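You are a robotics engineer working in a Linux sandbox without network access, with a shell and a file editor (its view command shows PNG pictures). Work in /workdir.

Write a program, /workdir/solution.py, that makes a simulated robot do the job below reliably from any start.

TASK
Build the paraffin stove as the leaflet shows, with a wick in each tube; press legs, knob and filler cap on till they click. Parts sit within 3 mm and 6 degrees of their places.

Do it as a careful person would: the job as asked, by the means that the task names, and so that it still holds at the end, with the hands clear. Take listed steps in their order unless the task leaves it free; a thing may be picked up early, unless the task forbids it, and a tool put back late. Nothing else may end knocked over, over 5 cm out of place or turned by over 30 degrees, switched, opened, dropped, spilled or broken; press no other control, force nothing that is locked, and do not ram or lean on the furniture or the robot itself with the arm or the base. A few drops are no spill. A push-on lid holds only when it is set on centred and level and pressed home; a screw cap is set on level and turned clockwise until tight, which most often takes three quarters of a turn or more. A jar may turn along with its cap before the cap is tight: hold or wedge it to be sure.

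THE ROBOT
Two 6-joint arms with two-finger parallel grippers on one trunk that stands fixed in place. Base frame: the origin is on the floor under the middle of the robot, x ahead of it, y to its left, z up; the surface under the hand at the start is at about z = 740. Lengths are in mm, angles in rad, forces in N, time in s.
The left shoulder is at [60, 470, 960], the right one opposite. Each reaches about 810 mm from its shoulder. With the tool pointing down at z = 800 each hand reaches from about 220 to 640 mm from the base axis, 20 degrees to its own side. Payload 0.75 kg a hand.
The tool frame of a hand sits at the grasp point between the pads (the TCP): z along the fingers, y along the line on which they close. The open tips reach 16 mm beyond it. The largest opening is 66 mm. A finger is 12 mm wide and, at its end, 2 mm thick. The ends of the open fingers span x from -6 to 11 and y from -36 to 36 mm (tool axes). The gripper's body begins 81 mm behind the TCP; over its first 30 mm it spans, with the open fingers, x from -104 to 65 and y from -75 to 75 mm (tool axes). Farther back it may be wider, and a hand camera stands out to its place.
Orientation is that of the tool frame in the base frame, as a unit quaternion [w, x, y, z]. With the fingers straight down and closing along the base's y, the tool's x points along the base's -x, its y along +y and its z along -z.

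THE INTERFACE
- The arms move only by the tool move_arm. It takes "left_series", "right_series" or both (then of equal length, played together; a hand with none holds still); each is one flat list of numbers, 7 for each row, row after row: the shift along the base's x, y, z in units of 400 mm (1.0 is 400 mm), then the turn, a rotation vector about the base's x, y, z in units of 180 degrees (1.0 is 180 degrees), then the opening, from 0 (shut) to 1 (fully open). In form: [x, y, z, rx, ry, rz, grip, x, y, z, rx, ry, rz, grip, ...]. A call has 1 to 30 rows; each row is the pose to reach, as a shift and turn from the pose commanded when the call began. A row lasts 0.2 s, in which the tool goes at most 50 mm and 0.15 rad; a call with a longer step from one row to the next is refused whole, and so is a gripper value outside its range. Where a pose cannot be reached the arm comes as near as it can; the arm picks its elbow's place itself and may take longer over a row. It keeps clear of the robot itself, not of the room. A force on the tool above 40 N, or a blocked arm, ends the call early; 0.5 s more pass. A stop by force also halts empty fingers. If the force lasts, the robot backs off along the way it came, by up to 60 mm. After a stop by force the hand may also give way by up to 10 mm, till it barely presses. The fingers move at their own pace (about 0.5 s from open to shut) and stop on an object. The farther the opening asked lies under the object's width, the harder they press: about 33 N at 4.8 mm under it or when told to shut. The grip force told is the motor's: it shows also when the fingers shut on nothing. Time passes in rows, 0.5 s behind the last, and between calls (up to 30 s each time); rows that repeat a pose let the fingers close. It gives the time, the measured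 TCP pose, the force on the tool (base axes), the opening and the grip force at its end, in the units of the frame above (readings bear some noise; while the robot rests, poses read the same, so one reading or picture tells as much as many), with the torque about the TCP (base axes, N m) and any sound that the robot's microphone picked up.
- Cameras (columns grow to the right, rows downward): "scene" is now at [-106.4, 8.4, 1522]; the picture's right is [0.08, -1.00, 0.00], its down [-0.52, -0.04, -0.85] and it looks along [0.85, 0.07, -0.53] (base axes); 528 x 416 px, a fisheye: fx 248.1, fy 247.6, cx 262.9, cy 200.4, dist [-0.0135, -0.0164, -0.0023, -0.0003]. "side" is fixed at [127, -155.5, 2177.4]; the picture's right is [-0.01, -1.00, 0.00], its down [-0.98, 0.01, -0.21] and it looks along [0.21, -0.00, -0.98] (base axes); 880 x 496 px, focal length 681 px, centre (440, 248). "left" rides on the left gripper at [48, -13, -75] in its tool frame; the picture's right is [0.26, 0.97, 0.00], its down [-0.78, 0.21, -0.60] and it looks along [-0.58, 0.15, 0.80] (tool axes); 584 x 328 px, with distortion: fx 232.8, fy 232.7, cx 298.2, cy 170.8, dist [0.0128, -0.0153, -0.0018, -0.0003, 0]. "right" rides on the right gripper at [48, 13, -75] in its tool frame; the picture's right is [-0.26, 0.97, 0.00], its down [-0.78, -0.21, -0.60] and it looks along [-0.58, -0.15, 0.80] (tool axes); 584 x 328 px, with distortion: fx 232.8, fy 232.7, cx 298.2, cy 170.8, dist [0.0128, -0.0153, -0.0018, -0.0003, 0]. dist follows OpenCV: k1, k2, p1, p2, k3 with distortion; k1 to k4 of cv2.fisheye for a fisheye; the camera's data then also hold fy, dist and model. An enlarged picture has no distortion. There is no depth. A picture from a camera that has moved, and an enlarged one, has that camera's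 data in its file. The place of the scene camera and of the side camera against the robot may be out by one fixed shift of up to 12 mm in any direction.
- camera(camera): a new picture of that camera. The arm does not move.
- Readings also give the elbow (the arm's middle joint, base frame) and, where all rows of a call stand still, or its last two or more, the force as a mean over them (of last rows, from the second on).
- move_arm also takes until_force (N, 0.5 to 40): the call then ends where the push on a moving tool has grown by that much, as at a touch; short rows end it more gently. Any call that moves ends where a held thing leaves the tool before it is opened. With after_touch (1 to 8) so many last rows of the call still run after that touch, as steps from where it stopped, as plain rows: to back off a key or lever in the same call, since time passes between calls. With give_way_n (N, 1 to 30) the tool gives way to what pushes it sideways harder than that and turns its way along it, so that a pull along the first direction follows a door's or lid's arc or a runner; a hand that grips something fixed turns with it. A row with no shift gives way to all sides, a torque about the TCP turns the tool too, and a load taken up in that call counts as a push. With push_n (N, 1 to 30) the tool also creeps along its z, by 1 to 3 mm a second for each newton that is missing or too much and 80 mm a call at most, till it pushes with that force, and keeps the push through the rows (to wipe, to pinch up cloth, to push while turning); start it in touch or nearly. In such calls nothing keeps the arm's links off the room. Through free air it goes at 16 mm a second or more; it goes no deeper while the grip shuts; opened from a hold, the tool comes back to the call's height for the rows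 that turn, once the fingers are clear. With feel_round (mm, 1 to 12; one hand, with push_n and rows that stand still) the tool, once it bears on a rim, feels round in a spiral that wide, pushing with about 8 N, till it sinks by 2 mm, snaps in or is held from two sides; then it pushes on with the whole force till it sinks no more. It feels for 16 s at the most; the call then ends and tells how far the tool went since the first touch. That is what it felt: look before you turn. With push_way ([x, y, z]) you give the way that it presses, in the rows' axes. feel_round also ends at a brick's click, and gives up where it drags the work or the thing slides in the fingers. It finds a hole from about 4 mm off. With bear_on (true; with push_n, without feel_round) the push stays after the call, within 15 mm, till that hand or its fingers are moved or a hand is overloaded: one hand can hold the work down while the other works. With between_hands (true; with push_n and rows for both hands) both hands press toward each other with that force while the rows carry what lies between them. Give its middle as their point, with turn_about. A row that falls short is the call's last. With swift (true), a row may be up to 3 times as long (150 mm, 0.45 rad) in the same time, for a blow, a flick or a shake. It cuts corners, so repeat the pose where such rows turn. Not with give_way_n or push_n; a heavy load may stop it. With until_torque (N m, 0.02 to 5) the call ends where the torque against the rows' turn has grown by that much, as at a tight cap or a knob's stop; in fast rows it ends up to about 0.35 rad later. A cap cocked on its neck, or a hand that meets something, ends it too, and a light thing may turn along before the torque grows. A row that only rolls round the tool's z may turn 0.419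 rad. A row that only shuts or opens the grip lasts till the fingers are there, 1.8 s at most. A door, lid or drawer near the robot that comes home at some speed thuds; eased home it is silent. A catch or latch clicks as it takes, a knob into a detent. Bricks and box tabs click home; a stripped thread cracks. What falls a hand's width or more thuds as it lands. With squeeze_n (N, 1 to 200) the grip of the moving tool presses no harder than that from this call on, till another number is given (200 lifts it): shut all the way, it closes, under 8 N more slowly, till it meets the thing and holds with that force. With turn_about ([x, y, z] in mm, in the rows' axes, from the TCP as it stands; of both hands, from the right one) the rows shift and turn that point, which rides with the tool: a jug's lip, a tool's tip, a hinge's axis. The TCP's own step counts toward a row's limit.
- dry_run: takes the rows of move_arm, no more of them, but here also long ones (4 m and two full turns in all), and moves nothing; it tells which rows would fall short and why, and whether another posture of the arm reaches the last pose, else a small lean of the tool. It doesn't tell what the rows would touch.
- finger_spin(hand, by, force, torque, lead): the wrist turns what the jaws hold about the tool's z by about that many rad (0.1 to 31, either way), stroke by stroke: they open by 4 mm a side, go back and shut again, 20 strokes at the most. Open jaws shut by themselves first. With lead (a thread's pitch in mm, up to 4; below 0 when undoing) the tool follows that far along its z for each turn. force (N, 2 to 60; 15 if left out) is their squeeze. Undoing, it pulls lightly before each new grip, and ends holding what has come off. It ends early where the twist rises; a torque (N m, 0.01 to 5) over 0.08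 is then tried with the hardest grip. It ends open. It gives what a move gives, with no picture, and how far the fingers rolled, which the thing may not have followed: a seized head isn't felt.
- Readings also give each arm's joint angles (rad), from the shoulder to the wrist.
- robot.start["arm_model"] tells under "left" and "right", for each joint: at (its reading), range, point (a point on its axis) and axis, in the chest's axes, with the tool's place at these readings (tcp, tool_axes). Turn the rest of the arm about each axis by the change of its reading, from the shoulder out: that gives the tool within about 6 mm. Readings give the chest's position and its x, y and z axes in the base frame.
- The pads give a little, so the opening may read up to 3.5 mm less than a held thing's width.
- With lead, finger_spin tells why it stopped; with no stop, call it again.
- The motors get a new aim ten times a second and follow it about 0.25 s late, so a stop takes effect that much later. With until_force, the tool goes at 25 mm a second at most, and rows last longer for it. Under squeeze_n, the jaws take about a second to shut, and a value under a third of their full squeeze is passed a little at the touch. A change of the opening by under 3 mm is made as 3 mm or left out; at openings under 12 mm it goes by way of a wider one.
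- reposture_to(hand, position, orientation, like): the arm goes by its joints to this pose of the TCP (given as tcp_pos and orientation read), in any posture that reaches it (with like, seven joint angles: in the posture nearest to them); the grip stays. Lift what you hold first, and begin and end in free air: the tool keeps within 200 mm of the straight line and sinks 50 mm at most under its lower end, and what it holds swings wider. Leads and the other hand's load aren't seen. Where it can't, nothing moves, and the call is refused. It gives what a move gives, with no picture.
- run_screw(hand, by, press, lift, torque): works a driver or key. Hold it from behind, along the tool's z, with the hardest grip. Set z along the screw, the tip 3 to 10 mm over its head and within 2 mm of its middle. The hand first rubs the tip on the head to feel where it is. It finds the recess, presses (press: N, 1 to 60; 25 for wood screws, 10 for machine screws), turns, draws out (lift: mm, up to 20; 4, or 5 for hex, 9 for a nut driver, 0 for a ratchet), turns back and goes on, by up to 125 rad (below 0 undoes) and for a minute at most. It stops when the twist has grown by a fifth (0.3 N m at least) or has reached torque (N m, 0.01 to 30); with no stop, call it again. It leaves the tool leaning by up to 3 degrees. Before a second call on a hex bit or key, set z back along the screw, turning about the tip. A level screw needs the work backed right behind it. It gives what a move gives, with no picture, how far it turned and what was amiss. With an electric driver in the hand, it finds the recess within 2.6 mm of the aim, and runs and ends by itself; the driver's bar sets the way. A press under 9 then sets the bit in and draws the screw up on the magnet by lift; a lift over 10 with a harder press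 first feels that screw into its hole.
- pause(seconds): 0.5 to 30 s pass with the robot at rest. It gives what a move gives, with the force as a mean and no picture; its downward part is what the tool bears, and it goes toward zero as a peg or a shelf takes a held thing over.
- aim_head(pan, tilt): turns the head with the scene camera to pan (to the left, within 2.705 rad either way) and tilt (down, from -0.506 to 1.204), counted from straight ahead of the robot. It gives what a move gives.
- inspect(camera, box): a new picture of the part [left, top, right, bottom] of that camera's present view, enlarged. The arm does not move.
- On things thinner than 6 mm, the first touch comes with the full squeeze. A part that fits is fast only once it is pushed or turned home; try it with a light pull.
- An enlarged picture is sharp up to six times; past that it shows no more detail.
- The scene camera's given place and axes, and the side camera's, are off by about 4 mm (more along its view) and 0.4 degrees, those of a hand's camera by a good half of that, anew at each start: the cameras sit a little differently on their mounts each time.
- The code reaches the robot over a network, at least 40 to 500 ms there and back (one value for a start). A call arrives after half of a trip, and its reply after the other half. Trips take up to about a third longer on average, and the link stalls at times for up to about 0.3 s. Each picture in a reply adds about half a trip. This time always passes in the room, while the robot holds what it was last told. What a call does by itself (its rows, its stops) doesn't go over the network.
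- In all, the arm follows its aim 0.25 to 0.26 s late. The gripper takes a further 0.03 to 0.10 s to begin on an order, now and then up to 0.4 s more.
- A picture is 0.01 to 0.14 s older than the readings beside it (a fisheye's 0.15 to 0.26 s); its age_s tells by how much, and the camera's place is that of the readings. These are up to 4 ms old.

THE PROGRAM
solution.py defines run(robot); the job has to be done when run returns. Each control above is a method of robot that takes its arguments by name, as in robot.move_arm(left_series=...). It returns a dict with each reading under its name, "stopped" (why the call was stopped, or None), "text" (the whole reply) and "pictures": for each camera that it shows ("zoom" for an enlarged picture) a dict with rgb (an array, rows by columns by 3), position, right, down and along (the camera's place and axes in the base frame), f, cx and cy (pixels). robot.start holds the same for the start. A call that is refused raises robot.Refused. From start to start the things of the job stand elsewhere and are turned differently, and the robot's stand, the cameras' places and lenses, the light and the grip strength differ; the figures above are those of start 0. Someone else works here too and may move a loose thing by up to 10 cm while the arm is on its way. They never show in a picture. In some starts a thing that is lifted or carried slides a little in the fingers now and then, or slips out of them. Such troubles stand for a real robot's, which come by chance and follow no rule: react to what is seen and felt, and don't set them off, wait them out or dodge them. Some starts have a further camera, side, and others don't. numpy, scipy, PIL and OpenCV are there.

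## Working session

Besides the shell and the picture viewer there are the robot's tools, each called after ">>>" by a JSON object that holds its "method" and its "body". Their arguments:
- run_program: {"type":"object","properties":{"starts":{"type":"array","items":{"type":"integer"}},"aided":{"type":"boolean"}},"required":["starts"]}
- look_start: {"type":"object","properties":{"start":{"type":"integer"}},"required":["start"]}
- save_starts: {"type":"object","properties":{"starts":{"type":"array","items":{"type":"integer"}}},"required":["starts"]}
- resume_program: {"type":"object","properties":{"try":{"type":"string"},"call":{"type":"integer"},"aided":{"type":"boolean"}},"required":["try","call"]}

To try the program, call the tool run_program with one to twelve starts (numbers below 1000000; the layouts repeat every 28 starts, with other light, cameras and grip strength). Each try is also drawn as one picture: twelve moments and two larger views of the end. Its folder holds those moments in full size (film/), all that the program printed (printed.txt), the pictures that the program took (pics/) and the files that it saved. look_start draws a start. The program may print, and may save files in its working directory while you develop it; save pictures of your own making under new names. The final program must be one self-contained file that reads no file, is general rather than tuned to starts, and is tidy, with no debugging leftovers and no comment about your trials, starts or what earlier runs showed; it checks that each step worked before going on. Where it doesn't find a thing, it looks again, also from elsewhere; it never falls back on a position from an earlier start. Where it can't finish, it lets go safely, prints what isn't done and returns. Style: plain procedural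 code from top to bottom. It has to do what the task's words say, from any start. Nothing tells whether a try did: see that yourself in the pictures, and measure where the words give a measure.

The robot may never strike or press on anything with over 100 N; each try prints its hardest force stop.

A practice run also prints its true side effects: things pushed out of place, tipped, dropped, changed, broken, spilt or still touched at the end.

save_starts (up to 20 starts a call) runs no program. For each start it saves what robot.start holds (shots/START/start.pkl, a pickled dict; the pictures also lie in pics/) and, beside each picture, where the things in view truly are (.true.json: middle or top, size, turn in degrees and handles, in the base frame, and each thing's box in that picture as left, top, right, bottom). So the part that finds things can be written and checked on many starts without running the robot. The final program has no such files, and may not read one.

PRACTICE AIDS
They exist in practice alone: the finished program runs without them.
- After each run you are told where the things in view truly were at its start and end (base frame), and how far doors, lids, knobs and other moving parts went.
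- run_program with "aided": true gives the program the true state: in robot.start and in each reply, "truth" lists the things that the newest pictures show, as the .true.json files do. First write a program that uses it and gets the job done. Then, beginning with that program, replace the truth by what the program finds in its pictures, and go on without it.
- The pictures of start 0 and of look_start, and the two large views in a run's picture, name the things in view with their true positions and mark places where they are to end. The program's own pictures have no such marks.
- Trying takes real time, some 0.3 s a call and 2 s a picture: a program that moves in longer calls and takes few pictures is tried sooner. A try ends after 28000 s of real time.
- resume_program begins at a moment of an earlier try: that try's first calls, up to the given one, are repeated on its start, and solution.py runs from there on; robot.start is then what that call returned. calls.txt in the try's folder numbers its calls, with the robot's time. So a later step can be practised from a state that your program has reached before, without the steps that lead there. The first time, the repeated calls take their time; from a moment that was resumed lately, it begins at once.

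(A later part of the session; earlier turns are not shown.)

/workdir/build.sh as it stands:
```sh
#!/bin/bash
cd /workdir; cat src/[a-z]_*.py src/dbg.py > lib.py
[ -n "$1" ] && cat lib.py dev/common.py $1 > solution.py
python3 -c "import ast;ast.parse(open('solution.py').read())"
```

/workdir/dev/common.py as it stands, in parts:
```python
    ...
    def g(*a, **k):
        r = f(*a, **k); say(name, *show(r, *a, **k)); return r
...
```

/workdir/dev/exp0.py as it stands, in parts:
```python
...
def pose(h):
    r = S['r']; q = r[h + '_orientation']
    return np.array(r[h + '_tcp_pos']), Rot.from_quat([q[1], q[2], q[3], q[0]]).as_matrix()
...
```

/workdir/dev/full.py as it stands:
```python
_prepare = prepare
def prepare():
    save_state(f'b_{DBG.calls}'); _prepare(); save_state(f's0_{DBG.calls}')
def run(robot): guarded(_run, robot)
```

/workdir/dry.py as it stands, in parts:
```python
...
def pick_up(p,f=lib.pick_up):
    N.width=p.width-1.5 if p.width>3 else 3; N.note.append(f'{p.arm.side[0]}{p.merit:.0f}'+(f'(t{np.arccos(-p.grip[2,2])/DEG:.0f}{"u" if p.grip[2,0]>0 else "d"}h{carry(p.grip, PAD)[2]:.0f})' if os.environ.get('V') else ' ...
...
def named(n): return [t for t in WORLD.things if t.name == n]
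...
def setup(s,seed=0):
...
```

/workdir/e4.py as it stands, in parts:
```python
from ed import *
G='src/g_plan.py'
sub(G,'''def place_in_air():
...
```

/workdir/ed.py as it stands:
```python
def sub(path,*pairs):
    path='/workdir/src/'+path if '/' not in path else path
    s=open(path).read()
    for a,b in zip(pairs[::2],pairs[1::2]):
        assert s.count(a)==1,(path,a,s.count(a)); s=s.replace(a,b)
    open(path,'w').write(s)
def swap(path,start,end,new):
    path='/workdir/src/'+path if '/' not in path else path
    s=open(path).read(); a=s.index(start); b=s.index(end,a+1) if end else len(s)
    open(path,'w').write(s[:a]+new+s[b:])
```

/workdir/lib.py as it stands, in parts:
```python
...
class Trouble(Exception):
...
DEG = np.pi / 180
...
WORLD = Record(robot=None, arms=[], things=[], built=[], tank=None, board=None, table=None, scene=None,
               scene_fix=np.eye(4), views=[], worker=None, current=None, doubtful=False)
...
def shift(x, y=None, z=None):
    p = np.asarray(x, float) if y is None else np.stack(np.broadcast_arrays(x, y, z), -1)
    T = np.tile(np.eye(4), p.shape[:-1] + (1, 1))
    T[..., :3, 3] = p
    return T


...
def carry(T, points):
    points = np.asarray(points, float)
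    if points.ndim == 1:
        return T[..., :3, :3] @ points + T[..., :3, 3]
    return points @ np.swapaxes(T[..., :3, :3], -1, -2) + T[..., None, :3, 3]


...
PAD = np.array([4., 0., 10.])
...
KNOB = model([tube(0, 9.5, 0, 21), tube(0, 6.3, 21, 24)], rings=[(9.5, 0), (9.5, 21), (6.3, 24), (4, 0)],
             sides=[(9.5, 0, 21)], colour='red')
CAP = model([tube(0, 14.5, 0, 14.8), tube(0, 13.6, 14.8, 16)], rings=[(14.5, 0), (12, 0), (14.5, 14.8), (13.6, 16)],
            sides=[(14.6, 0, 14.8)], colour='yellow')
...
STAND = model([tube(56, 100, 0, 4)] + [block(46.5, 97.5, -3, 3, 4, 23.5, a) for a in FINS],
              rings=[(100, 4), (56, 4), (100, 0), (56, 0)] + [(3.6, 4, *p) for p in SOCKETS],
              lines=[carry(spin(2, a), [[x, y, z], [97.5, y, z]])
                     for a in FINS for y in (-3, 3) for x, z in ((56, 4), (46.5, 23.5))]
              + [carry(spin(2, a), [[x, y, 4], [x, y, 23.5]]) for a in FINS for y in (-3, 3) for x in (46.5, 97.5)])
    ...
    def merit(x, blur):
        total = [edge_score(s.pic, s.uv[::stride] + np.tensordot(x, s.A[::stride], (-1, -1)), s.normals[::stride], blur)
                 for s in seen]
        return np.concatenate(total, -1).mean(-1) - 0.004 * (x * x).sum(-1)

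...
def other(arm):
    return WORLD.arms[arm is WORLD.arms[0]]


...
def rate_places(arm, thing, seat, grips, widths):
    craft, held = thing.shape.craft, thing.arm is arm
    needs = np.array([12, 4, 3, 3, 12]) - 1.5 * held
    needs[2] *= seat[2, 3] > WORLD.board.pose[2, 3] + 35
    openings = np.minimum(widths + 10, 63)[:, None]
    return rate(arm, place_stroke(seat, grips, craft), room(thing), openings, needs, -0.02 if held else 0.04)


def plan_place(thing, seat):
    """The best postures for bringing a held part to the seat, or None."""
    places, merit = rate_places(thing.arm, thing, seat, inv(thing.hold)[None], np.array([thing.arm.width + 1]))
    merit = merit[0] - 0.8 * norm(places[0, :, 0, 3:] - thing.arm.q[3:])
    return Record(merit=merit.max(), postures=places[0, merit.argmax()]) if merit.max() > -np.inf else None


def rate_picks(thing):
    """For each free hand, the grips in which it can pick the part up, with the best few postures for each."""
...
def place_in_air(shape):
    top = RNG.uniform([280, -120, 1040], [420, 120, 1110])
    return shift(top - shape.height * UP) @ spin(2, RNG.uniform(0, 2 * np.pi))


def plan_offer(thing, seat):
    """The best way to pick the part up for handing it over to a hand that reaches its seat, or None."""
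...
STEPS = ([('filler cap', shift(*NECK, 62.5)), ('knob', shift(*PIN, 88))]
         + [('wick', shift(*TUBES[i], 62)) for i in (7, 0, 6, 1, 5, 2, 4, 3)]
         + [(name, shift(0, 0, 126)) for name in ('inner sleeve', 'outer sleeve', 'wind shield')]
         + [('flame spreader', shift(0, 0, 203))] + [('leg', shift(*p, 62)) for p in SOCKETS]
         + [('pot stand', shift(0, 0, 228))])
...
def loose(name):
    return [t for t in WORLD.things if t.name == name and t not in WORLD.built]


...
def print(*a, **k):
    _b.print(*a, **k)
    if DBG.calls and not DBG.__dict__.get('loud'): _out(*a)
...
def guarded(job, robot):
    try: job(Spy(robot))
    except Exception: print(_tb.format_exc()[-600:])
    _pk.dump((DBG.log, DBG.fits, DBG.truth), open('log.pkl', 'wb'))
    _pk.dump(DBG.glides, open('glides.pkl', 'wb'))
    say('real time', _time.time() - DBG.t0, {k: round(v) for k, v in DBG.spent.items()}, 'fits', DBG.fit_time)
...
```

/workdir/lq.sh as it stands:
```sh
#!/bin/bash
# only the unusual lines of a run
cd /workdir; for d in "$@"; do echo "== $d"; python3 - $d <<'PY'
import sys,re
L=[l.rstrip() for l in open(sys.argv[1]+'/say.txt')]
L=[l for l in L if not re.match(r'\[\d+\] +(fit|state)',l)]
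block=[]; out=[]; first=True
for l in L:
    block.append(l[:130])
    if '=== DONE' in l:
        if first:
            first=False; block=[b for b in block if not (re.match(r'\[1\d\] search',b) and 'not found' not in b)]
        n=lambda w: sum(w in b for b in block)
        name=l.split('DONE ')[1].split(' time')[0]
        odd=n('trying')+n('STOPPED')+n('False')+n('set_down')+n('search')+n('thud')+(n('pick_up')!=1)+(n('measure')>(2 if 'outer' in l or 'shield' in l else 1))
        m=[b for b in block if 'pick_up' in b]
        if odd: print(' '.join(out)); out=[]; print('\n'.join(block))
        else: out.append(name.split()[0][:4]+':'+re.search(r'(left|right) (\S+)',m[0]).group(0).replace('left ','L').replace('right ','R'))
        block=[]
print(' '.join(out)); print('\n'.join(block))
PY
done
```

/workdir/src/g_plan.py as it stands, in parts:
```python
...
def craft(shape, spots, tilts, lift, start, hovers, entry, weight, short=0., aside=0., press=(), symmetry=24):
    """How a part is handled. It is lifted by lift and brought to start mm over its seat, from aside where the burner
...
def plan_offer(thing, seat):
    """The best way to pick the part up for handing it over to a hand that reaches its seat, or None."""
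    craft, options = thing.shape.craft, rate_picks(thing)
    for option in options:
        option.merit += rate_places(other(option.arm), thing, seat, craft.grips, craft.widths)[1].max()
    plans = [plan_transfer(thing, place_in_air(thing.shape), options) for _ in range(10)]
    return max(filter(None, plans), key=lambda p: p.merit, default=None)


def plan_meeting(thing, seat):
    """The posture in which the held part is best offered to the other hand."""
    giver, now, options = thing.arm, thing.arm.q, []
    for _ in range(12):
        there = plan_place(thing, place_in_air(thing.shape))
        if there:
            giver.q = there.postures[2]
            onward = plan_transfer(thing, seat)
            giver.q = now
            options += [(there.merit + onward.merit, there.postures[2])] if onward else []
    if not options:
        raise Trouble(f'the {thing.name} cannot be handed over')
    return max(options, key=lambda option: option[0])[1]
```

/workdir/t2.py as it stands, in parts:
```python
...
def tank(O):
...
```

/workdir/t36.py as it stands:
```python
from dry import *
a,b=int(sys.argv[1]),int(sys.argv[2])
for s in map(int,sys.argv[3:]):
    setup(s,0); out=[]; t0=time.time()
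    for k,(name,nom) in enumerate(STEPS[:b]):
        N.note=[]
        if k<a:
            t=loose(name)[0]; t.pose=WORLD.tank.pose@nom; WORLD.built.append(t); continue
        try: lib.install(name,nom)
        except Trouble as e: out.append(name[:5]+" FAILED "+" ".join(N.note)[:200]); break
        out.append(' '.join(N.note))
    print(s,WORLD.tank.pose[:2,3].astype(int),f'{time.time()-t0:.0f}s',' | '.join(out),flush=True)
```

```bash
cd /workdir && cat > t45.py <<'EOF'
from dry import *
setup(18)
for k,(name,nom) in enumerate(STEPS[:11]):
    t=loose(name)[0]; t.pose=WORLD.tank.pose@nom; WORLD.built.append(t)
t=named('outer sleeve')[0]; seat=WORLD.tank.pose@shift(0,0,126)
p=plan_offer(t,seat); lib.pick_up(p); giver=t.arm; now=giver.q; c=t.shape.craft; L=other(giver)
m=rate_places(L,t,seat,c.grips,c.widths)[1].max(1)
print([(round(np.arccos(-g[2,2])/DEG),"u" if g[2,0]>0 else "d",round(carry(g,PAD)[2]),round(v)) for g,v in zip(c.grips,m) if v>-99])
for _ in range(8):
    P=place_in_air(t.shape); there=plan_place(t,P)
    if not there: print('no'); continue
    giver.q=there.postures[2]; o=rate_picks(t)
    print(P[:3,3].round(),round(there.merit,1),[(round(np.arccos(-c.grips[g][2,2])/DEG),round(v)) for x in o for g,v in zip(x.usable,x.merit.max(1))][:30])
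    giver.q=now
EOF
python3 t45.py
```

```text
[(40, 'd', 79, -3), (40, 'd', 79, -3), (40, 'd', 83, -3), (40, 'u', 83, -2), (40, 'u', 83, -2), (40, 'd', 83, -3), (50, 'd', 83, -1), (50, 'd', 83, -1)]
no
no
[ 327. -106.  997.] -0.6 []
no
[ 320.    3. 1001.] -5.3 [(28, -7), (40, -4), (28, -10), (40, -6), (40, -4), (50, -4), (50, -10)]
[371. -62. 954.] -0.6 [(50, -11)]
no
[325. -19. 994.] -3.1 [(40, -6), (40, -8), (40, -4), (50, -4)]
```

```bash
cd /workdir && cat > e5.py <<'EOF'
from ed import *
G='src/g_plan.py'
sub(G,'''    """The best way to pick the part up for handing it over to a hand that reaches its seat, or None."""''','''    """The best way to pick the part up for handing it over to a hand that reaches its seat, or None. On a sleeve
    the giver has to lean well aside, to leave room for the taker."""''',
'''craft.grips, craft.widths)[1].max()
    plans''','''craft.grips, craft.widths)[1].max()
        if thing.shape is not STAND:
            option.merit += 1.5 - 20 * (-craft.grips[option.usable, 2, 2:3] > 0.8)
    plans''',"    for _ in range(12):\n        there","    for _ in range(12 if thing.shape is STAND else 30):\n        there")
EOF
python3 e5.py && ./build.sh dev/full.py && sed -i 's/range(8)/range(14)/; s/\[:30\]/[:6]/' t45.py && python3 t45.py | tail -14 & sleep 2; V=1 python3 t36.py 11 13 18 14; wait
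```

```text
[406.  14. 986.] -5.2 [(40, -8), (40, -10), (40, -7), (50, -4)]
[344.  52. 967.] -3.5 [(28, -6), (28, -11), (40, -5), (40, -6), (28, -7), (40, -6)]
[ 327. -106.  997.] -0.6 []
no
[ 320.    3. 1001.] -1.2 [(28, -9), (28, -13), (40, -5), (40, -7), (28, -11), (40, -6)]
[371. -62. 954.] -0.5 []
no
[325. -19. 994.] -0.9 [(40, -6), (40, -8), (40, -5), (50, -4)]
no
[352. -70. 986.] -0.6 []
[310.  21. 996.] -1.8 [(28, -7), (28, -11), (40, -5), (40, -5), (28, -8), (40, -6)]
[396.  -7. 976.] -2.1 [(40, -6), (40, -8), (40, -4), (50, -4), (50, -13)]
[296.  -0. 958.] -0.6 [(28, -10), (40, -5), (28, -9), (40, -6), (40, -4), (50, -4)]
no
18 [545  42] 8s r-2(t40dh79) l-7(t50dh83) HANDED | r-2(t40uh81) l-5(t40uh81) HANDED
14 [532  42] 5s r-1(t40dh79) l-5(t40uh83) HANDED | r-8(t50dh81)
```

```bash
cd /workdir && cat > dev/full2.py <<'EOF'
KNOB.craft.press = CAP.craft.press = (2,)
def run(robot): guarded(_run, robot)
EOF
./build.sh dev/full2.py
```

```text
(no output)
```

>>> {"method": "run_program", "body": {"starts": [46,38,40,54,55,74,70]}}

```text
start 46: the program ran to its end; ended at 1026 s after 718 calls; force stops 0; side effects: none; picture: runs/031_start46/film.png
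truly, at the start (base frame, mm): stove tank middle [542.0, 42.0, 819.0], turned -91.0 degrees; glass fibre wick middle [385.0, 379.0, 793.0], turned -91.0 degrees; glass fibre wick middle [384.0, 343.0, 793.0], turned -91.0 degrees; glass fibre wick middle [384.0, 307.0, 793.0], turned -91.0 degrees; glass fibre wick middle [383.0, 271.0, 793.0], turned -91.0 degrees; glass fibre wick middle [430.0, 378.0, 793.0], turned -91.0 degrees; glass fibre wick middle [429.0, 342.0, 793.0], turned -91.0 degrees; glass fibre wick middle [429.0, 306.0, 793.0], turned -91.0 degrees; glass fibre wick middle [428.0, 270.0, 793.0], turned -91.0 degrees; inner sleeve middle [508.0, -165.0, 794.0], turned 173.0 degrees; outer sleeve middle [385.0, -287.0, 797.0], turned 1.0 degrees; wind shield middle [645.0, -199.0, 798.0], turned -94.0 degrees; flame spreader middle [382.0, -156.0, 766.0], turned -91.0 degrees; pot stand middle [574.0, 296.0, 775.0], turned -91.0 degrees; stove leg middle [383.0, 219.0, 840.0], turned -91.0 degrees; stove leg middle [382.0, 179.0, 840.0], turned -91.0 degrees
truly, at the end (base frame, mm): stove tank middle [543.0, 42.0, 819.0], turned -91.0 degrees; glass fibre wick middle [582.0, 27.0, 855.0], turned -74.0 degrees; glass fibre wick middle [562.0, 78.0, 855.0], turned -90.0 degrees; glass fibre wick middle [532.0, 78.0, 855.0], turned -85.0 degrees; glass fibre wick middle [510.0, 28.0, 855.0], turned -105.0 degrees; glass fibre wick middle [582.0, 55.0, 855.0], turned -94.0 degrees; glass fibre wick middle [561.0, 5.0, 855.0], turned -68.0 degrees; glass fibre wick middle [531.0, 7.0, 855.0], turned -80.0 degrees; glass fibre wick middle [511.0, 58.0, 855.0], turned -50.0 degrees; inner sleeve middle [547.0, 41.0, 920.0], turned -141.0 degrees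; outer sleeve middle [547.0, 41.0, 923.0], turned 119.0 degrees; wind shield middle [547.0, 41.0, 924.0], turned -98.0 degrees; flame spreader middle [547.0, 40.0, 969.0], turned -120.0 degrees; pot stand middle [545.0, 41.0, 991.0], turned -92.0 degrees; stove leg middle [634.0, 39.0, 903.0], turned -54.0 degrees; stove leg middle [504.0, 119.0, 903.0], turned -81.0 degrees
the stove is built

start 38: the program ran to its end; ended at 1068 s after 683 calls; force stops 0; side effects: none; picture: runs/031_start38/film.png
truly, at the start (base frame, mm): stove tank middle [492.0, -64.0, 819.0], turned -91.0 degrees; glass fibre wick middle [333.0, 273.0, 793.0], turned -91.0 degrees; glass fibre wick middle [333.0, 237.0, 793.0], turned -91.0 degrees; glass fibre wick middle [333.0, 201.0, 793.0], turned -91.0 degrees; glass fibre wick middle [332.0, 165.0, 793.0], turned -91.0 degrees; glass fibre wick middle [378.0, 272.0, 793.0], turned -91.0 degrees; glass fibre wick middle [378.0, 236.0, 793.0], turned -91.0 degrees; glass fibre wick middle [378.0, 200.0, 793.0], turned -91.0 degrees; glass fibre wick middle [377.0, 164.0, 793.0], turned -91.0 degrees; inner sleeve middle [405.0, -253.0, 794.0], turned -124.0 degrees; outer sleeve middle [319.0, -385.0, 797.0], turned 37.0 degrees; wind shield middle [572.0, -360.0, 798.0], turned 10.0 degrees; flame spreader middle [298.0, -204.0, 766.0], turned 7.0 degrees; pot stand middle [523.0, 191.0, 775.0], turned -91.0 degrees; stove leg middle [332.0, 113.0, 840.0], turned -91.0 degrees; stove leg middle [331.0, 73.0, 840.0], turned -91.0 degrees
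truly, at the end (base frame, mm): stove tank middle [492.0, -64.0, 819.0], turned -90.0 degrees; glass fibre wick middle [531.0, -50.0, 855.0], turned -75.0 degrees; glass fibre wick middle [509.0, -28.0, 855.0], turned -74.0 degrees; glass fibre wick middle [480.0, -28.0, 855.0], turned -74.0 degrees; glass fibre wick middle [459.0, -49.0, 855.0], turned -127.0 degrees; glass fibre wick middle [531.0, -79.0, 855.0], turned -67.0 degrees; glass fibre wick middle [509.0, -99.0, 855.0], turned -64.0 degrees; glass fibre wick middle [479.0, -99.0, 855.0], turned -63.0 degrees; glass fibre wick middle [459.0, -78.0, 855.0], turned -55.0 degrees; inner sleeve middle [495.0, -63.0, 920.0], turned -138.0 degrees; outer sleeve middle [495.0, -64.0, 923.0], turned 83.0 degrees; wind shield middle [495.0, -63.0, 924.0], turned 36.0 degrees; flame spreader middle [496.0, -63.0, 969.0], turned -38.0 degrees; pot stand middle [494.0, -63.0, 991.0], turned -90.0 degrees; stove leg middle [451.0, 13.0, 903.0], turned -75.0 degrees; stove leg middle [451.0, -140.0, 903.0], turned -113.0 degrees
the stove is built

start 40: the program ran to its end; ended at 1165 s after 660 calls; force stops 0; side effects: none; picture: runs/031_start40/film.png
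truly, at the start (base frame, mm): stove tank middle [485.0, -63.0, 819.0], turned -89.0 degrees; glass fibre wick middle [314.0, 268.0, 793.0], turned -89.0 degrees; glass fibre wick middle [315.0, 232.0, 793.0], turned -89.0 degrees; glass fibre wick middle [316.0, 196.0, 793.0], turned -89.0 degrees; glass fibre wick middle [317.0, 160.0, 793.0], turned -89.0 degrees; glass fibre wick middle [359.0, 269.0, 793.0], turned -89.0 degrees; glass fibre wick middle [360.0, 233.0, 793.0], turned -89.0 degrees; glass fibre wick middle [361.0, 197.0, 793.0], turned -89.0 degrees; glass fibre wick middle [362.0, 161.0, 793.0], turned -89.0 degrees; inner sleeve middle [422.0, -240.0, 794.0], turned -89.0 degrees; outer sleeve middle [440.0, -397.0, 797.0], turned 117.0 degrees; wind shield middle [637.0, -291.0, 797.0], turned 82.0 degrees; flame spreader middle [289.0, -279.0, 766.0], turned -64.0 degrees; pot stand middle [506.0, 192.0, 775.0], turned -89.0 degrees; stove leg middle [318.0, 108.0, 840.0], turned -89.0 degrees; stove leg middle [319.0, 68.0, 840.0], turned -89.0 degrees
truly, at the end (base frame, mm): stove tank middle [486.0, -63.0, 819.0], turned -87.0 degrees; glass fibre wick middle [524.0, -47.0, 855.0], turned -56.0 degrees; glass fibre wick middle [503.0, -27.0, 855.0], turned -64.0 degrees; glass fibre wick middle [473.0, -28.0, 855.0], turned -63.0 degrees; glass fibre wick middle [453.0, -49.0, 855.0], turned -125.0 degrees; glass fibre wick middle [526.0, -76.0, 855.0], turned -70.0 degrees; glass fibre wick middle [506.0, -98.0, 855.0], turned -70.0 degrees; glass fibre wick middle [476.0, -99.0, 855.0], turned -57.0 degrees; glass fibre wick middle [454.0, -79.0, 855.0], turned -53.0 degrees; inner sleeve middle [490.0, -62.0, 920.0], turned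 -58.0 degrees; outer sleeve middle [489.0, -62.0, 923.0], turned 129.0 degrees; wind shield middle [489.0, -63.0, 924.0], turned 116.0 degrees; flame spreader middle [490.0, -61.0, 969.0], turned -94.0 degrees; pot stand middle [489.0, -63.0, 991.0], turned 153.0 degrees; stove leg middle [442.0, 11.0, 903.0], turned -62.0 degrees; stove leg middle [449.0, -141.0, 903.0], turned -111.0 degrees
trying again: the pot stand lies otherwise than it seemed
the stove is built

start 54: the program ran to its end; ended at 1034 s after 734 calls; force stops 0; side effects: none; picture: runs/031_start54/film.png
truly, at the start (base frame, mm): stove tank middle [530.0, -20.0, 819.0], turned -90.0 degrees; glass fibre wick middle [368.0, 315.0, 793.0], turned -90.0 degrees; glass fibre wick middle [368.0, 279.0, 793.0], turned -90.0 degrees; glass fibre wick middle [368.0, 243.0, 793.0], turned -90.0 degrees; glass fibre wick middle [368.0, 207.0, 793.0], turned -90.0 degrees; glass fibre wick middle [413.0, 315.0, 793.0], turned -90.0 degrees; glass fibre wick middle [413.0, 279.0, 793.0], turned -90.0 degrees; glass fibre wick middle [413.0, 243.0, 793.0], turned -90.0 degrees; glass fibre wick middle [413.0, 207.0, 793.0], turned -90.0 degrees; inner sleeve middle [463.0, -195.0, 794.0], turned -90.0 degrees; outer sleeve middle [361.0, -398.0, 794.0], turned 89.0 degrees; wind shield middle [653.0, -285.0, 798.0], turned 128.0 degrees; flame spreader middle [319.0, -279.0, 763.0], turned -94.0 degrees; pot stand middle [558.0, 235.0, 775.0], turned -90.0 degrees; stove leg middle [368.0, 155.0, 840.0], turned -90.0 degrees; stove leg middle [368.0, 115.0, 840.0], turned -90.0 degrees
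truly, at the end (base frame, mm): stove tank middle [530.0, -21.0, 819.0], turned -91.0 degrees; glass fibre wick middle [569.0, -37.0, 855.0], turned -64.0 degrees; glass fibre wick middle [549.0, 15.0, 855.0], turned -77.0 degrees; glass fibre wick middle [519.0, 14.0, 855.0], turned -82.0 degrees; glass fibre wick middle [497.0, -35.0, 855.0], turned -121.0 degrees; glass fibre wick middle [569.0, -7.0, 855.0], turned -73.0 degrees; glass fibre wick middle [548.0, -57.0, 855.0], turned -62.0 degrees; glass fibre wick middle [518.0, -57.0, 855.0], turned -61.0 degrees; glass fibre wick middle [497.0, -6.0, 855.0], turned -51.0 degrees; inner sleeve middle [534.0, -21.0, 920.0], turned -106.0 degrees; outer sleeve middle [534.0, -20.0, 923.0], turned -177.0 degrees; wind shield middle [532.0, -21.0, 924.0], turned 163.0 degrees; flame spreader middle [534.0, -20.0, 969.0], turned 174.0 degrees; pot stand middle [532.0, -21.0, 991.0], turned -91.0 degrees; stove leg middle [491.0, 56.0, 903.0], turned -69.0 degrees; stove leg middle [488.0, -97.0, 903.0], turned -106.0 degrees
the stove is built

start 55: the program ran to its end; ended at 1089 s after 681 calls; force stops 0; side effects: none; picture: runs/031_start55/film.png
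truly, at the start (base frame, mm): stove tank middle [486.0, 44.0, 819.0], turned -91.0 degrees; glass fibre wick middle [332.0, 383.0, 793.0], turned -91.0 degrees; glass fibre wick middle [331.0, 347.0, 793.0], turned -91.0 degrees; glass fibre wick middle [330.0, 311.0, 793.0], turned -91.0 degrees; glass fibre wick middle [329.0, 275.0, 793.0], turned -91.0 degrees; glass fibre wick middle [377.0, 382.0, 793.0], turned -91.0 degrees; glass fibre wick middle [376.0, 346.0, 793.0], turned -91.0 degrees; glass fibre wick middle [375.0, 310.0, 793.0], turned -91.0 degrees; glass fibre wick middle [374.0, 274.0, 793.0], turned -91.0 degrees; inner sleeve middle [415.0, -129.0, 794.0], turned -91.0 degrees; outer sleeve middle [383.0, -317.0, 797.0], turned -176.0 degrees; wind shield middle [600.0, -212.0, 798.0], turned -61.0 degrees; flame spreader middle [325.0, -152.0, 766.0], turned -91.0 degrees; pot stand middle [520.0, 299.0, 775.0], turned -91.0 degrees; stove leg middle [328.0, 223.0, 840.0], turned -91.0 degrees; stove leg middle [327.0, 183.0, 840.0], turned -91.0 degrees
truly, at the end (base frame, mm): stove tank middle [486.0, 44.0, 819.0], turned -91.0 degrees; glass fibre wick middle [524.0, 29.0, 855.0], turned -125.0 degrees; glass fibre wick middle [504.0, 79.0, 855.0], turned -100.0 degrees; glass fibre wick middle [475.0, 80.0, 855.0], turned -89.0 degrees; glass fibre wick middle [452.0, 30.0, 855.0], turned -98.0 degrees; glass fibre wick middle [525.0, 59.0, 855.0], turned -95.0 degrees; glass fibre wick middle [503.0, 9.0, 855.0], turned -86.0 degrees; glass fibre wick middle [474.0, 9.0, 855.0], turned -97.0 degrees; glass fibre wick middle [453.0, 60.0, 855.0], turned -96.0 degrees; inner sleeve middle [489.0, 45.0, 920.0], turned -77.0 degrees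; outer sleeve middle [490.0, 44.0, 923.0], turned 165.0 degrees; wind shield middle [489.0, 44.0, 924.0], turned -11.0 degrees; flame spreader middle [489.0, 45.0, 969.0], turned -137.0 degrees; pot stand middle [490.0, 45.0, 991.0], turned -91.0 degrees; stove leg middle [577.0, 42.0, 903.0], turned -135.0 degrees; stove leg middle [447.0, 121.0, 903.0], turned -71.0 degrees
trying again: the knob lies otherwise than it seemed
the stove is built

start 74: the program ran to its end; ended at 1070 s after 700 calls; force stops 0; side effects: none; picture: runs/031_start74/film.png
truly, at the start (base frame, mm): stove tank middle [542.0, 41.0, 819.0], turned -91.0 degrees; glass fibre wick middle [385.0, 379.0, 793.0], turned -91.0 degrees; glass fibre wick middle [385.0, 343.0, 793.0], turned -91.0 degrees; glass fibre wick middle [384.0, 307.0, 793.0], turned -91.0 degrees; glass fibre wick middle [383.0, 271.0, 793.0], turned -91.0 degrees; glass fibre wick middle [430.0, 378.0, 793.0], turned -91.0 degrees; glass fibre wick middle [430.0, 342.0, 793.0], turned -91.0 degrees; glass fibre wick middle [429.0, 306.0, 793.0], turned -91.0 degrees; glass fibre wick middle [428.0, 270.0, 793.0], turned -91.0 degrees; inner sleeve middle [508.0, -165.0, 794.0], turned 173.0 degrees; outer sleeve middle [385.0, -287.0, 797.0], turned 1.0 degrees; wind shield middle [645.0, -199.0, 798.0], turned -94.0 degrees; flame spreader middle [382.0, -156.0, 766.0], turned -91.0 degrees; pot stand middle [574.0, 296.0, 775.0], turned -91.0 degrees; stove leg middle [383.0, 219.0, 840.0], turned -91.0 degrees; stove leg middle [382.0, 179.0, 840.0], turned -91.0 degrees
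truly, at the end (base frame, mm): stove tank middle [543.0, 40.0, 819.0], turned -89.0 degrees; glass fibre wick middle [582.0, 26.0, 855.0], turned -62.0 degrees; glass fibre wick middle [560.0, 77.0, 855.0], turned -88.0 degrees; glass fibre wick middle [531.0, 75.0, 855.0], turned -90.0 degrees; glass fibre wick middle [510.0, 55.0, 855.0], turned -33.0 degrees; glass fibre wick middle [581.0, 56.0, 855.0], turned -89.0 degrees; glass fibre wick middle [562.0, 5.0, 855.0], turned -74.0 degrees; glass fibre wick middle [532.0, 5.0, 855.0], turned -74.0 degrees; glass fibre wick middle [511.0, 25.0, 855.0], turned -27.0 degrees; inner sleeve middle [546.0, 40.0, 920.0], turned -141.0 degrees; outer sleeve middle [547.0, 40.0, 923.0], turned 44.0 degrees; wind shield middle [546.0, 40.0, 924.0], turned -99.0 degrees; flame spreader middle [546.0, 39.0, 969.0], turned -120.0 degrees; pot stand middle [546.0, 39.0, 991.0], turned -89.0 degrees; stove leg middle [634.0, 42.0, 903.0], turned -113.0 degrees; stove leg middle [501.0, 116.0, 903.0], turned -71.0 degrees
the stove is built

start 70: the program ran to its end; ended at 1247 s after 731 calls; force stops 0; side effects: none; picture: runs/031_start70/film.png
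truly, at the start (base frame, mm): stove tank middle [529.0, 42.0, 819.0], turned -89.0 degrees; glass fibre wick middle [359.0, 373.0, 793.0], turned -89.0 degrees; glass fibre wick middle [360.0, 337.0, 793.0], turned -89.0 degrees; glass fibre wick middle [361.0, 301.0, 793.0], turned -89.0 degrees; glass fibre wick middle [362.0, 265.0, 793.0], turned -89.0 degrees; glass fibre wick middle [404.0, 374.0, 793.0], turned -89.0 degrees; glass fibre wick middle [405.0, 338.0, 793.0], turned -89.0 degrees; glass fibre wick middle [406.0, 302.0, 793.0], turned -89.0 degrees; glass fibre wick middle [407.0, 266.0, 793.0], turned -89.0 degrees; inner sleeve middle [466.0, -135.0, 794.0], turned -89.0 degrees; outer sleeve middle [509.0, -337.0, 797.0], turned 106.0 degrees; wind shield middle [686.0, -238.0, 797.0], turned -59.0 degrees; flame spreader middle [377.0, -162.0, 766.0], turned -89.0 degrees; pot stand middle [551.0, 297.0, 775.0], turned -89.0 degrees; stove leg middle [363.0, 213.0, 840.0], turned -89.0 degrees; stove leg middle [364.0, 173.0, 840.0], turned -89.0 degrees
truly, at the end (base frame, mm): stove tank middle [530.0, 42.0, 819.0], turned -88.0 degrees; glass fibre wick middle [570.0, 29.0, 855.0], turned -63.0 degrees; glass fibre wick middle [547.0, 79.0, 855.0], turned -88.0 degrees; glass fibre wick middle [517.0, 78.0, 855.0], turned -87.0 degrees; glass fibre wick middle [497.0, 55.0, 855.0], turned -50.0 degrees; glass fibre wick middle [568.0, 58.0, 855.0], turned -86.0 degrees; glass fibre wick middle [549.0, 6.0, 855.0], turned -75.0 degrees; glass fibre wick middle [520.0, 6.0, 855.0], turned -81.0 degrees; glass fibre wick middle [498.0, 26.0, 855.0], turned -41.0 degrees; inner sleeve middle [534.0, 42.0, 920.0], turned -28.0 degrees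; outer sleeve middle [534.0, 41.0, 923.0], turned -178.0 degrees; wind shield middle [534.0, 42.0, 924.0], turned -48.0 degrees; flame spreader middle [535.0, 42.0, 969.0], turned -118.0 degrees; pot stand middle [533.0, 42.0, 991.0], turned -88.0 degrees; stove leg middle [621.0, 45.0, 903.0], turned -38.0 degrees; stove leg middle [487.0, 117.0, 903.0], turned -69.0 degrees
the stove is built
```

```bash
cd /workdir && ls && wc -l src/*.py && ls runs | tail -20 && ./lq.sh runs/031_* | head -120
```

```text
D.pkl
Vs.pkl
Vs2.pkl
Vs3.pkl
ba.py
ba2.py
ba3.py
ba4.py
ba5.py
build.sh
cam.py
d1.txt
d2.txt
dev
dry.py
dry1.txt
dry2.txt
e1.py
e2.py
e3.py
e4.py
e5.py
ed.py
fit0.py
fv.py
gl.py
kin.py
lib.py
lp.sh
lq.sh
pics
pv.py
runs
shots
solution.py
src
src_030
src_bak_025
src_old_ctx5
start0
t1.py
t10.py
t11.py
t12.py
t13.py
t14.py
t15.py
t16.py
t17.py
t18.py
t19.py
t2.py
t20.py
t21.py
t22.py
t23.py
t24.py
t3.py
t30.py
t31.py
t32.py
t33.py
t34.py
t35.py
t36.py
t37.py
t38.py
t39.py
t4.py
t40.py
t41.py
t42.py
t43.py
t44.py
t45.py
t5.py
t6.py
t7.py
t8.py
t9.py
t_fing.py
t_fing2.py
t_fing3.py
t_mont.py
t_read.py
t_read2.py
t_stats.py
t_surv.py
t_view.py
   153 src/a_core.py
   187 src/b_shapes.py
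   253 src/c_vision.py
   322 src/d_motion.py
    86 src/dbg.py
    79 src/e_calib.py
   265 src/f_find.py
   230 src/g_plan.py
   409 src/h_work.py
   148 src/i_main.py
  2132 total
029_start47
030_start36
030_start38
030_start40
030_start42
030_start44
030_start45
030_start46
030_start49
030_start51
030_start52
030_start53
030_start54
031_start38
031_start40
031_start46
031_start54
031_start55
031_start70
031_start74
== runs/031_start38

[118] pick_up filler cap right -5.0 t30d h11 width 27.9 [4.4, 9.0, -1.7]
[130] measure [-1.43 -2.53 18.49] [-0.04 -0.01]
[135] enter True [-0.35 -0.02  3.07] [0.11 0.03] [-13.1, -4.2, -2.3]
[138] press False 1 [0.25 0.36 2.3 ]
[144] SOUND heard: snap
[145] press True 6 [0.27 0.01 0.03]
[147] tamp True
[147] === DONE filler cap 1 time 242.1 real 363.84

[163] pick_up knob right -6.3 t85d h14 width 17.7 [1.1, 1.6, -1.7]
[175] measure [-1.06 -0.48 24.26] [-0.17  1.04]
[179] enter True [0.83 1.71 8.5 ] [-0.33 -0.26] [5.2, 5.1, -4.3]
[182] press False 1 [0.68 1.31 1.88]
[190] SOUND heard: snap
[191] press True 6 [ 0.57 -0.37 -1.65]
[193] tamp True
[193] === DONE knob 2 time 314.8 real 491.13

[204] pick_up wick left -6.4 t60d h73 width 6.5 [3.1, 0.4, -5.8]
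[222] measure [ 4.82 -4.84 76.68] [-1.45  1.58]
[229] measure [-0.27 -0.46 79.81] [ 0.32 -0.03]
[236] enter True [ 0.97 -0.04 59.61] [-0.12  0.52] [3.2, -4.4, -1.4]
[241] seated True wick [ 0.27 -0.09 -0.02] [0.35 0.08]
[241] === DONE wick 3 time 388.4 real 598.67
wick:L-2.6 wick:L-5.1 wick:L-1.2 wick:L-3.3 wick:L-1.0 wick:L-1.8 wick:L-1.1 inne:R-0.1 oute:R-2.6 wind:R-3.6 flam:R0.1 leg:R-3.8 leg:L-0.2 leg:R0.0
[639] pick_up pot stand left -0.1 t0d h-1 width 45.0 [8.4, -5.6, -3.3]
[655] pick_up pot stand right -1.1 t90d h2 width 2.8 [-0.5, -1.5, 0.6]
[665] measure [ 4.26 -1.22 23.06] [-0.03  0.58]
[669] enter True [-0.53  0.17  3.19] [ 0.14 -0.19] [2.8, 0.3, -5.5]
[674] seated True pot stand [-0.66  0.01 -3.03] [-0.01 -0.43]
[674] === DONE pot stand 18 time 1056.5 real 1619.97

the stove is built
[680] real time 1628.13 {'reposture_to': 450, 'aim_head': 1, 'camera': 1, 'inspect': 156, 'move_arm': 811} fits 41.69
== runs/031_start40

[113] pick_up filler cap right -4.5 t30u h11 width 28.2 [2.0, 0.8, -2.8]
[122] measure [-0.08 -0.13 17.15] [-0.12 -0.97]
[123] enter True [0.15 0.13 0.93] [0.08 0.01] [5.4, 2.5, -2.4]
[126] press False 1 [0.29 0.29 0.87]
[132] SOUND heard: snap
[133] press True 6 [-0.35  0.44  0.74]
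[135] tamp True
[135] === DONE filler cap 1 time 250.2 real 343.89

[149] pick_up knob right -10.7 t85d h14 width 17.3 [0.7, -0.3, -1.4]
[160] measure [ 0.65  0.24 19.25] [-1.69  0.72]
[163] enter True [0.61 0.67 5.15] [0.07 0.3 ] [-0.1, -1.3, -3.6]
[166] press False 1 [0.75 0.59 1.74]
[173] SOUND heard: snap
[174] press True 6 [-0.36  0.35 -1.64]
[176] tamp True
[176] === DONE knob 2 time 322.3 real 449.89
wick:L-5.8 wick:L-2.0 wick:L-4.4 wick:L-1.3 wick:L-2.9 wick:L-1.1 wick:L-1.8 wick:L-1.1 inne:R0.0 oute:R-2.6 wind:R-1.7 flam:R0.1 leg:R-3.2 leg:L-0.3 leg:R0.0
[598] pick_up pot stand left 0.3 t0d h-1 width 44.8 [2.1, -2.2, -4.5]
trying again: the pot stand lies otherwise than it seemed
[627] pick_up pot stand right 0.0 t90d h2 width 2.9 [1.5, 0.1, 0.1]
[636] measure [-12.8    6.9   23.35] [0.77 0.67]
[639] measure [-0.22  0.24 22.22] [-0.43 -0.16]
[648] enter True [ 1.64 -0.71  7.42] [-0.46 -0.39] [-6.7, -7.6, -2.5]
[653] seated True pot stand [-0.05  0.04 -1.75] [-0.03 -0.16]
[653] === DONE pot stand 18 time 1153.3 real 1683.85

the stove is built
[658] real time 1691.84 {'reposture_to': 450, 'aim_head': 1, 'camera': 1, 'inspect': 180, 'move_arm': 858} fits 42.48
== runs/031_start46

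[119] pick_up filler cap right -9.7 t50d h11 width 28.0 [1.4, 1.2, -1.9]
[128] measure [ 1.08  2.11 20.44] [-0.61 -0.31]
[132] enter True [0.39 0.48 5.85] [-0.39  0.01] [5.7, 4.8, -1.6]
[135] press False 1 [0.28 1.08 1.11]
[143] SOUND heard: snap
[144] press True 6 [-0.32 -0.52 -0.29]
[146] tamp True
[146] === DONE filler cap 1 time 224.4 real 336.84

[163] pick_up knob right -4.3 t75u h14 width 17.6 [1.2, 3.7, -2.2]
[172] measure [-1.52  0.15 24.13] [-0.51  0.58]
[177] enter True [-0.03 -0.35 10.29] [-0.25  0.01] [-3.3, -7.7, 1.2]
[180] press False 1 [0.39 0.61 1.54]
[188] SOUND heard: snap
[189] press True 6 [ 0.   -0.03  0.85]
[191] tamp True
[191] === DONE knob 2 time 292.4 real 440.27
wick:L-3.5 wick:L-1.6 wick:L-2.2 wick:L-1.1 wick:L-2.1 wick:L-0.9 wick:L-1.7 wick:L-1.8 inne:R-1.4
[455] pick_up outer sleeve right -0.4 t40d h79 width 2.8 [-0.5, -0.8, -3.0]
[473] pick_up outer sleeve left -6.0 t50d h83 width 3.0 [-0.7, 1.0, -0.6]
[481] measure [ -1.53   1.92 102.37] [-1.36  0.14]
[485] measure [ 0.41 -1.2  21.98] [0.3  1.52]
[499] enter False [2.98 0.15 3.79] [-0.62  0.54] [2.4, -3.4, 1.4]
[508] measure [ 0.43 -0.13 22.09] [-1.12 -0.16]
[512] enter True [ 2.02 -0.5   0.69] [-0.34  0.  ] [-3.0, 3.7, -1.8]
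[517] seated True outer sleeve [ 0.81 -0.09  0.35] [-0.01 -0.03]
[517] === DONE outer sleeve 12 time 747.2 real 1129.2
wind:R-8.4 flam:R-2.2 leg:L-9.3 leg:L1.2 leg:R0.4
[669] pick_up pot stand left 0.6 t0d h-4 width 43.6 [-4.1, 0.7, -5.4]
[689] pick_up pot stand right -0.2 t90u h2 width 2.8 [-2.6, -1.2, 0.4]
[700] measure [-0.76 -2.3  20.6 ] [0.45 1.2 ]
[704] enter True [-0.56  0.47  3.5 ] [ 0.24 -0.29] [3.0, 2.1, -6.4]
[709] seated True pot stand [-0.59  0.43 -1.31] [0.51 0.17]
[709] === DONE pot stand 18 time 1016.1 real 1551.76

the stove is built
[714] real time 1558.39 {'reposture_to': 437, 'aim_head': 1, 'camera': 1, 'inspect': 117, 'move_arm': 796} fits 46.01
== runs/031_start54

[14] search flame spreader not found
[108] search flame spreader not found
[110] search flame spreader not found
[112] search flame spreader not found
[114] search flame spreader not found
[118] search flame spreader not found
[122] search flame spreader not found
[125] search flame spreader not found
[128] search flame spreader not found
[130] search flame spreader not found
[132] search flame spreader not found
[136] search flame spreader not found
```

```bash
cd /workdir && ./lq.sh runs/031_* | tail -n +121 | cut -c1-220 | head -120
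```

```text
[139] search flame spreader not found
[141] search flame spreader [ 322. -278.  763.] [-0.46 -0.    0.89]
[154] pick_up filler cap right -8.7 t50d h11 width 28.1 [0.1, 0.8, -4.2]
[166] measure [-0.41 -1.93 19.06] [-0.69  0.35]
[172] enter True [-0.14 -0.35  7.43] [-0.51  0.08] [-2.7, -0.4, -0.7]
[175] press False 1 [ 0.16 -0.03  1.49]
[181] SOUND heard: snap
[182] press True 6 [ 0.59 -1.58  0.07]
[184] tamp True
[184] === DONE filler cap 1 time 272.4 real 392.37

[202] pick_up knob right -6.9 t95d h14 width 17.6 [-2.8, -3.5, -1.7]
[214] measure [-0.99 -1.97 24.57] [0.16 1.29]
[220] enter True [0.2  0.97 6.78] [-0.09 -0.17] [3.8, 2.8, -6.0]
[223] press False 1 [0.5  1.31 1.8 ]
[229] SOUND heard: snap
[230] press True 6 [ 1.58  0.09 -0.75]
[232] tamp True
[232] === DONE knob 2 time 341.9 real 494.09
wick:L-3.7 wick:L-1.8 wick:L-3.7 wick:L-1.2
[357] pick_up wick left -2.6 t60u h73 width 6.5 [3.1, 0.6, -5.6]
[366] measure [ 2.79 -6.26 75.33] [-0.87  2.03]
[369] measure [-0.61  1.03 76.93] [ 0.24 -1.29]
[374] enter True [-1.36 -0.91 59.29] [0.04 0.47] [6.4, -8.8, -1.5]
[379] seated True wick [-1.24  0.47  0.35] [ 0.89 -0.4 ]
[379] === DONE wick 7 time 557.7 real 815.45
wick:L-1.0 wick:L-1.6 wick:L-1.3 inne:R-0.3 oute:R-5.1 wind:R-4.3 flam:R-1.0 leg:R-7.8 leg:L-0.1 leg:R0.3
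[687] pick_up pot stand left -0.0 t0d h-1 width 44.6 [6.5, -1.0, -5.2]
[706] pick_up pot stand right -0.1 t90u h2 width 2.9 [-0.6, -0.6, -0.1]
[716] measure [ 2.32 -4.62 20.27] [-0.08  0.86]
[722] enter True [ 1.35 -0.26  3.82] [ 0.17 -0.36] [-1.8, -1.2, -5.3]
[727] seated True pot stand [-0.73 -0.3  -1.57] [ 0.21 -0.17]
[727] === DONE pot stand 18 time 1025.4 real 1523.68

the stove is built
[731] real time 1529.95 {'reposture_to': 453, 'aim_head': 1, 'camera': 1, 'inspect': 125, 'move_arm': 736} fits 45.45
== runs/031_start55

[118] pick_up filler cap right -7.1 t40d h14 width 27.7 [0.5, -1.9, -2.9]
[130] measure [-1.6  -0.37 19.21] [0.22 0.35]
[133] enter True [-0.82 -0.73  3.09] [ 0.14 -0.  ] [-7.5, -4.6, -0.8]
[136] press False 1 [-0.2  -0.6   0.92]
[145] SOUND heard: snap
[146] press True 6 [ 0.04 -0.98 -0.65]
[148] tamp True
[148] === DONE filler cap 1 time 243.6 real 354.05

[165] pick_up knob right -13.8 t90u h12 width 27.0 [0.8, 2.0, -3.2]
[172] set_down knob [325.95 -33.09 762.53] [-0.23  0.97  0.  ]
trying again: the knob lies otherwise than it seemed
[188] pick_up knob left -4.5 t75d h14 width 17.3 [4.1, -6.1, -1.0]
[197] measure [-1.29 -0.33 21.34] [ 0.79 -0.16]
[201] enter True [-0.44 -0.01  5.13] [0.09 0.14] [0.8, -1.4, -1.3]
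[204] press False 1 [ 0.19 -0.4   1.45]
[211] SOUND heard: snap
[212] press True 6 [ 0.6   0.74 -1.76]
[214] tamp True
[214] === DONE knob 2 time 360.4 real 509.75
wick:L-1.8 wick:L-1.4 wick:L-1.8 wick:L-0.8 wick:L-1.2 wick:L-0.8 wick:L-1.3 wick:L-2.0 inne:L0.4
[476] pick_up outer sleeve right -7.4 t50d h83 width 3.2 [-0.1, 0.3, -2.2]
[488] measure [  7.19  -3.7  109.52] [-4.54  0.29]
[492] measure [-0.96 -0.   99.26] [0.24 0.14]
[496] measure [ 2.35 -1.   19.33] [-0.22  0.32]
[498] enter True [-0.43  1.05  1.1 ] [-0.07 -0.29] [-2.0, -0.5, -1.9]
[503] seated True outer sleeve [-1.08 -1.4   0.14] [-0.11  0.18]
[503] === DONE outer sleeve 12 time 808.6 real 1147.06
wind:R-5.8 flam:R-0.9 leg:L-6.4 leg:L0.9 leg:R-0.2 pot:L-6.8
the stove is built
[681] real time 1572.61 {'reposture_to': 440, 'aim_head': 1, 'camera': 1, 'inspect': 143, 'move_arm': 769} fits 43.86
== runs/031_start70

[119] pick_up filler cap right -5.6 t50u h11 width 27.2 [3.9, 5.7, -1.5]
[134] measure [ 1.59  1.16 22.23] [-0.36  0.79]
[146] enter False [ 4.18  1.46 11.63] [-0.87 -0.44] [3.7, 0.9, 0.2]
[154] measure [-0.87  0.79 25.38] [1.1  1.37]
[159] enter True [-0.61 -1.09  2.88] [0.05 0.17] [-11.3, -5.4, 0.2]
[162] press False 1 [ 0.32 -0.28  1.13]
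[171] SOUND heard: snap
[172] press True 6 [-2.27  0.02  0.65]
[174] tamp True
[174] === DONE filler cap 1 time 310.2 real 464.61

[191] pick_up knob right -4.1 t45u h14 width 17.2 [0.7, 0.2, -2.9]
[204] measure [ 0.1   1.52 28.89] [-1.44  0.39]
[207] enter True [-0.35 -0.73  5.05] [-0.05  0.16] [2.4, 5.9, -1.5]
[210] press False 1 [ 0.09 -0.05  1.71]
[216] SOUND heard: snap
[217] press True 6 [ 1.34 -1.55  1.6 ]
[219] tamp True
[219] === DONE knob 2 time 387.4 real 585.9
wick:L-3.3 wick:L-1.6 wick:L-2.7 wick:L-1.0 wick:L-2.1 wick:L-0.9 wick:L-1.8 wick:L-1.8 inne:R-1.7
[481] pick_up outer sleeve right 0.0 t40d h79 width 2.8 [3.6, 0.4, -3.1]
[497] pick_up outer sleeve left -5.2 t50d h83 width 3.2 [0.2, -0.2, -0.4]
[507] measure [  2.63   1.13 102.54] [-0.7   0.15]
[511] measure [ 0.68 -0.39 22.1 ] [0.05 0.7 ]
[517] enter True [ 0.8  -1.39  0.33] [0.12 0.23] [-1.6, 3.2, -1.1]
[522] seated True outer sleeve [ 0.65 -2.15  0.15] [-0.   0.4]
[522] === DONE outer sleeve 12 time 900.7 real 1308.91
wind:R-7.5 flam:R-2.8 leg:L-8.6 leg:L1.1 leg:R0.4
[682] pick_up pot stand left -1.0 t0d h-1 width 44.0 [-5.6, 2.2, -5.2]
[701] pick_up pot stand right -1.5 t90u h2 width 2.8 [-1.9, -1.3, -0.3]
[712] measure [ 0.79 -5.5  21.72] [-0.46  0.24]
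[715] enter True [ 1.33 -0.83  5.91] [-0.25 -0.47] [-4.4, -0.7, -3.4]
[720] seated True pot stand [ 0.22 -0.48 -1.12] [0.29 0.04]
[720] === DONE pot stand 18 time 1235.3 real 1814.36

the stove is built
[725] real time 1822.39 {'reposture_to': 509, 'aim_head': 1, 'camera': 1, 'inspect': 172, 'move_arm': 928} fits 44.58
== runs/031_start74

[115] pick_up filler cap right -8.2 t50d h11 width 27.4 [9.9, 8.2, -2.2]
[126] measure [ 0.28  0.64 20.96] [ 0.37 -0.53]
[129] enter True [ 0.46 -0.84  2.86] [-0.1   0.19] [11.9, 5.8, -0.7]
[132] press False 1 [-0.09  0.17  0.73]
[143] SOUND heard: snap
[144] press True 6 [ 1.12 -1.87  0.01]
[146] tamp True
[146] === DONE filler cap 1 time 237.2 real 359.39

[161] pick_up knob right -4.0 t75u h14 width 17.5 [2.2, 3.7, -2.8]
```

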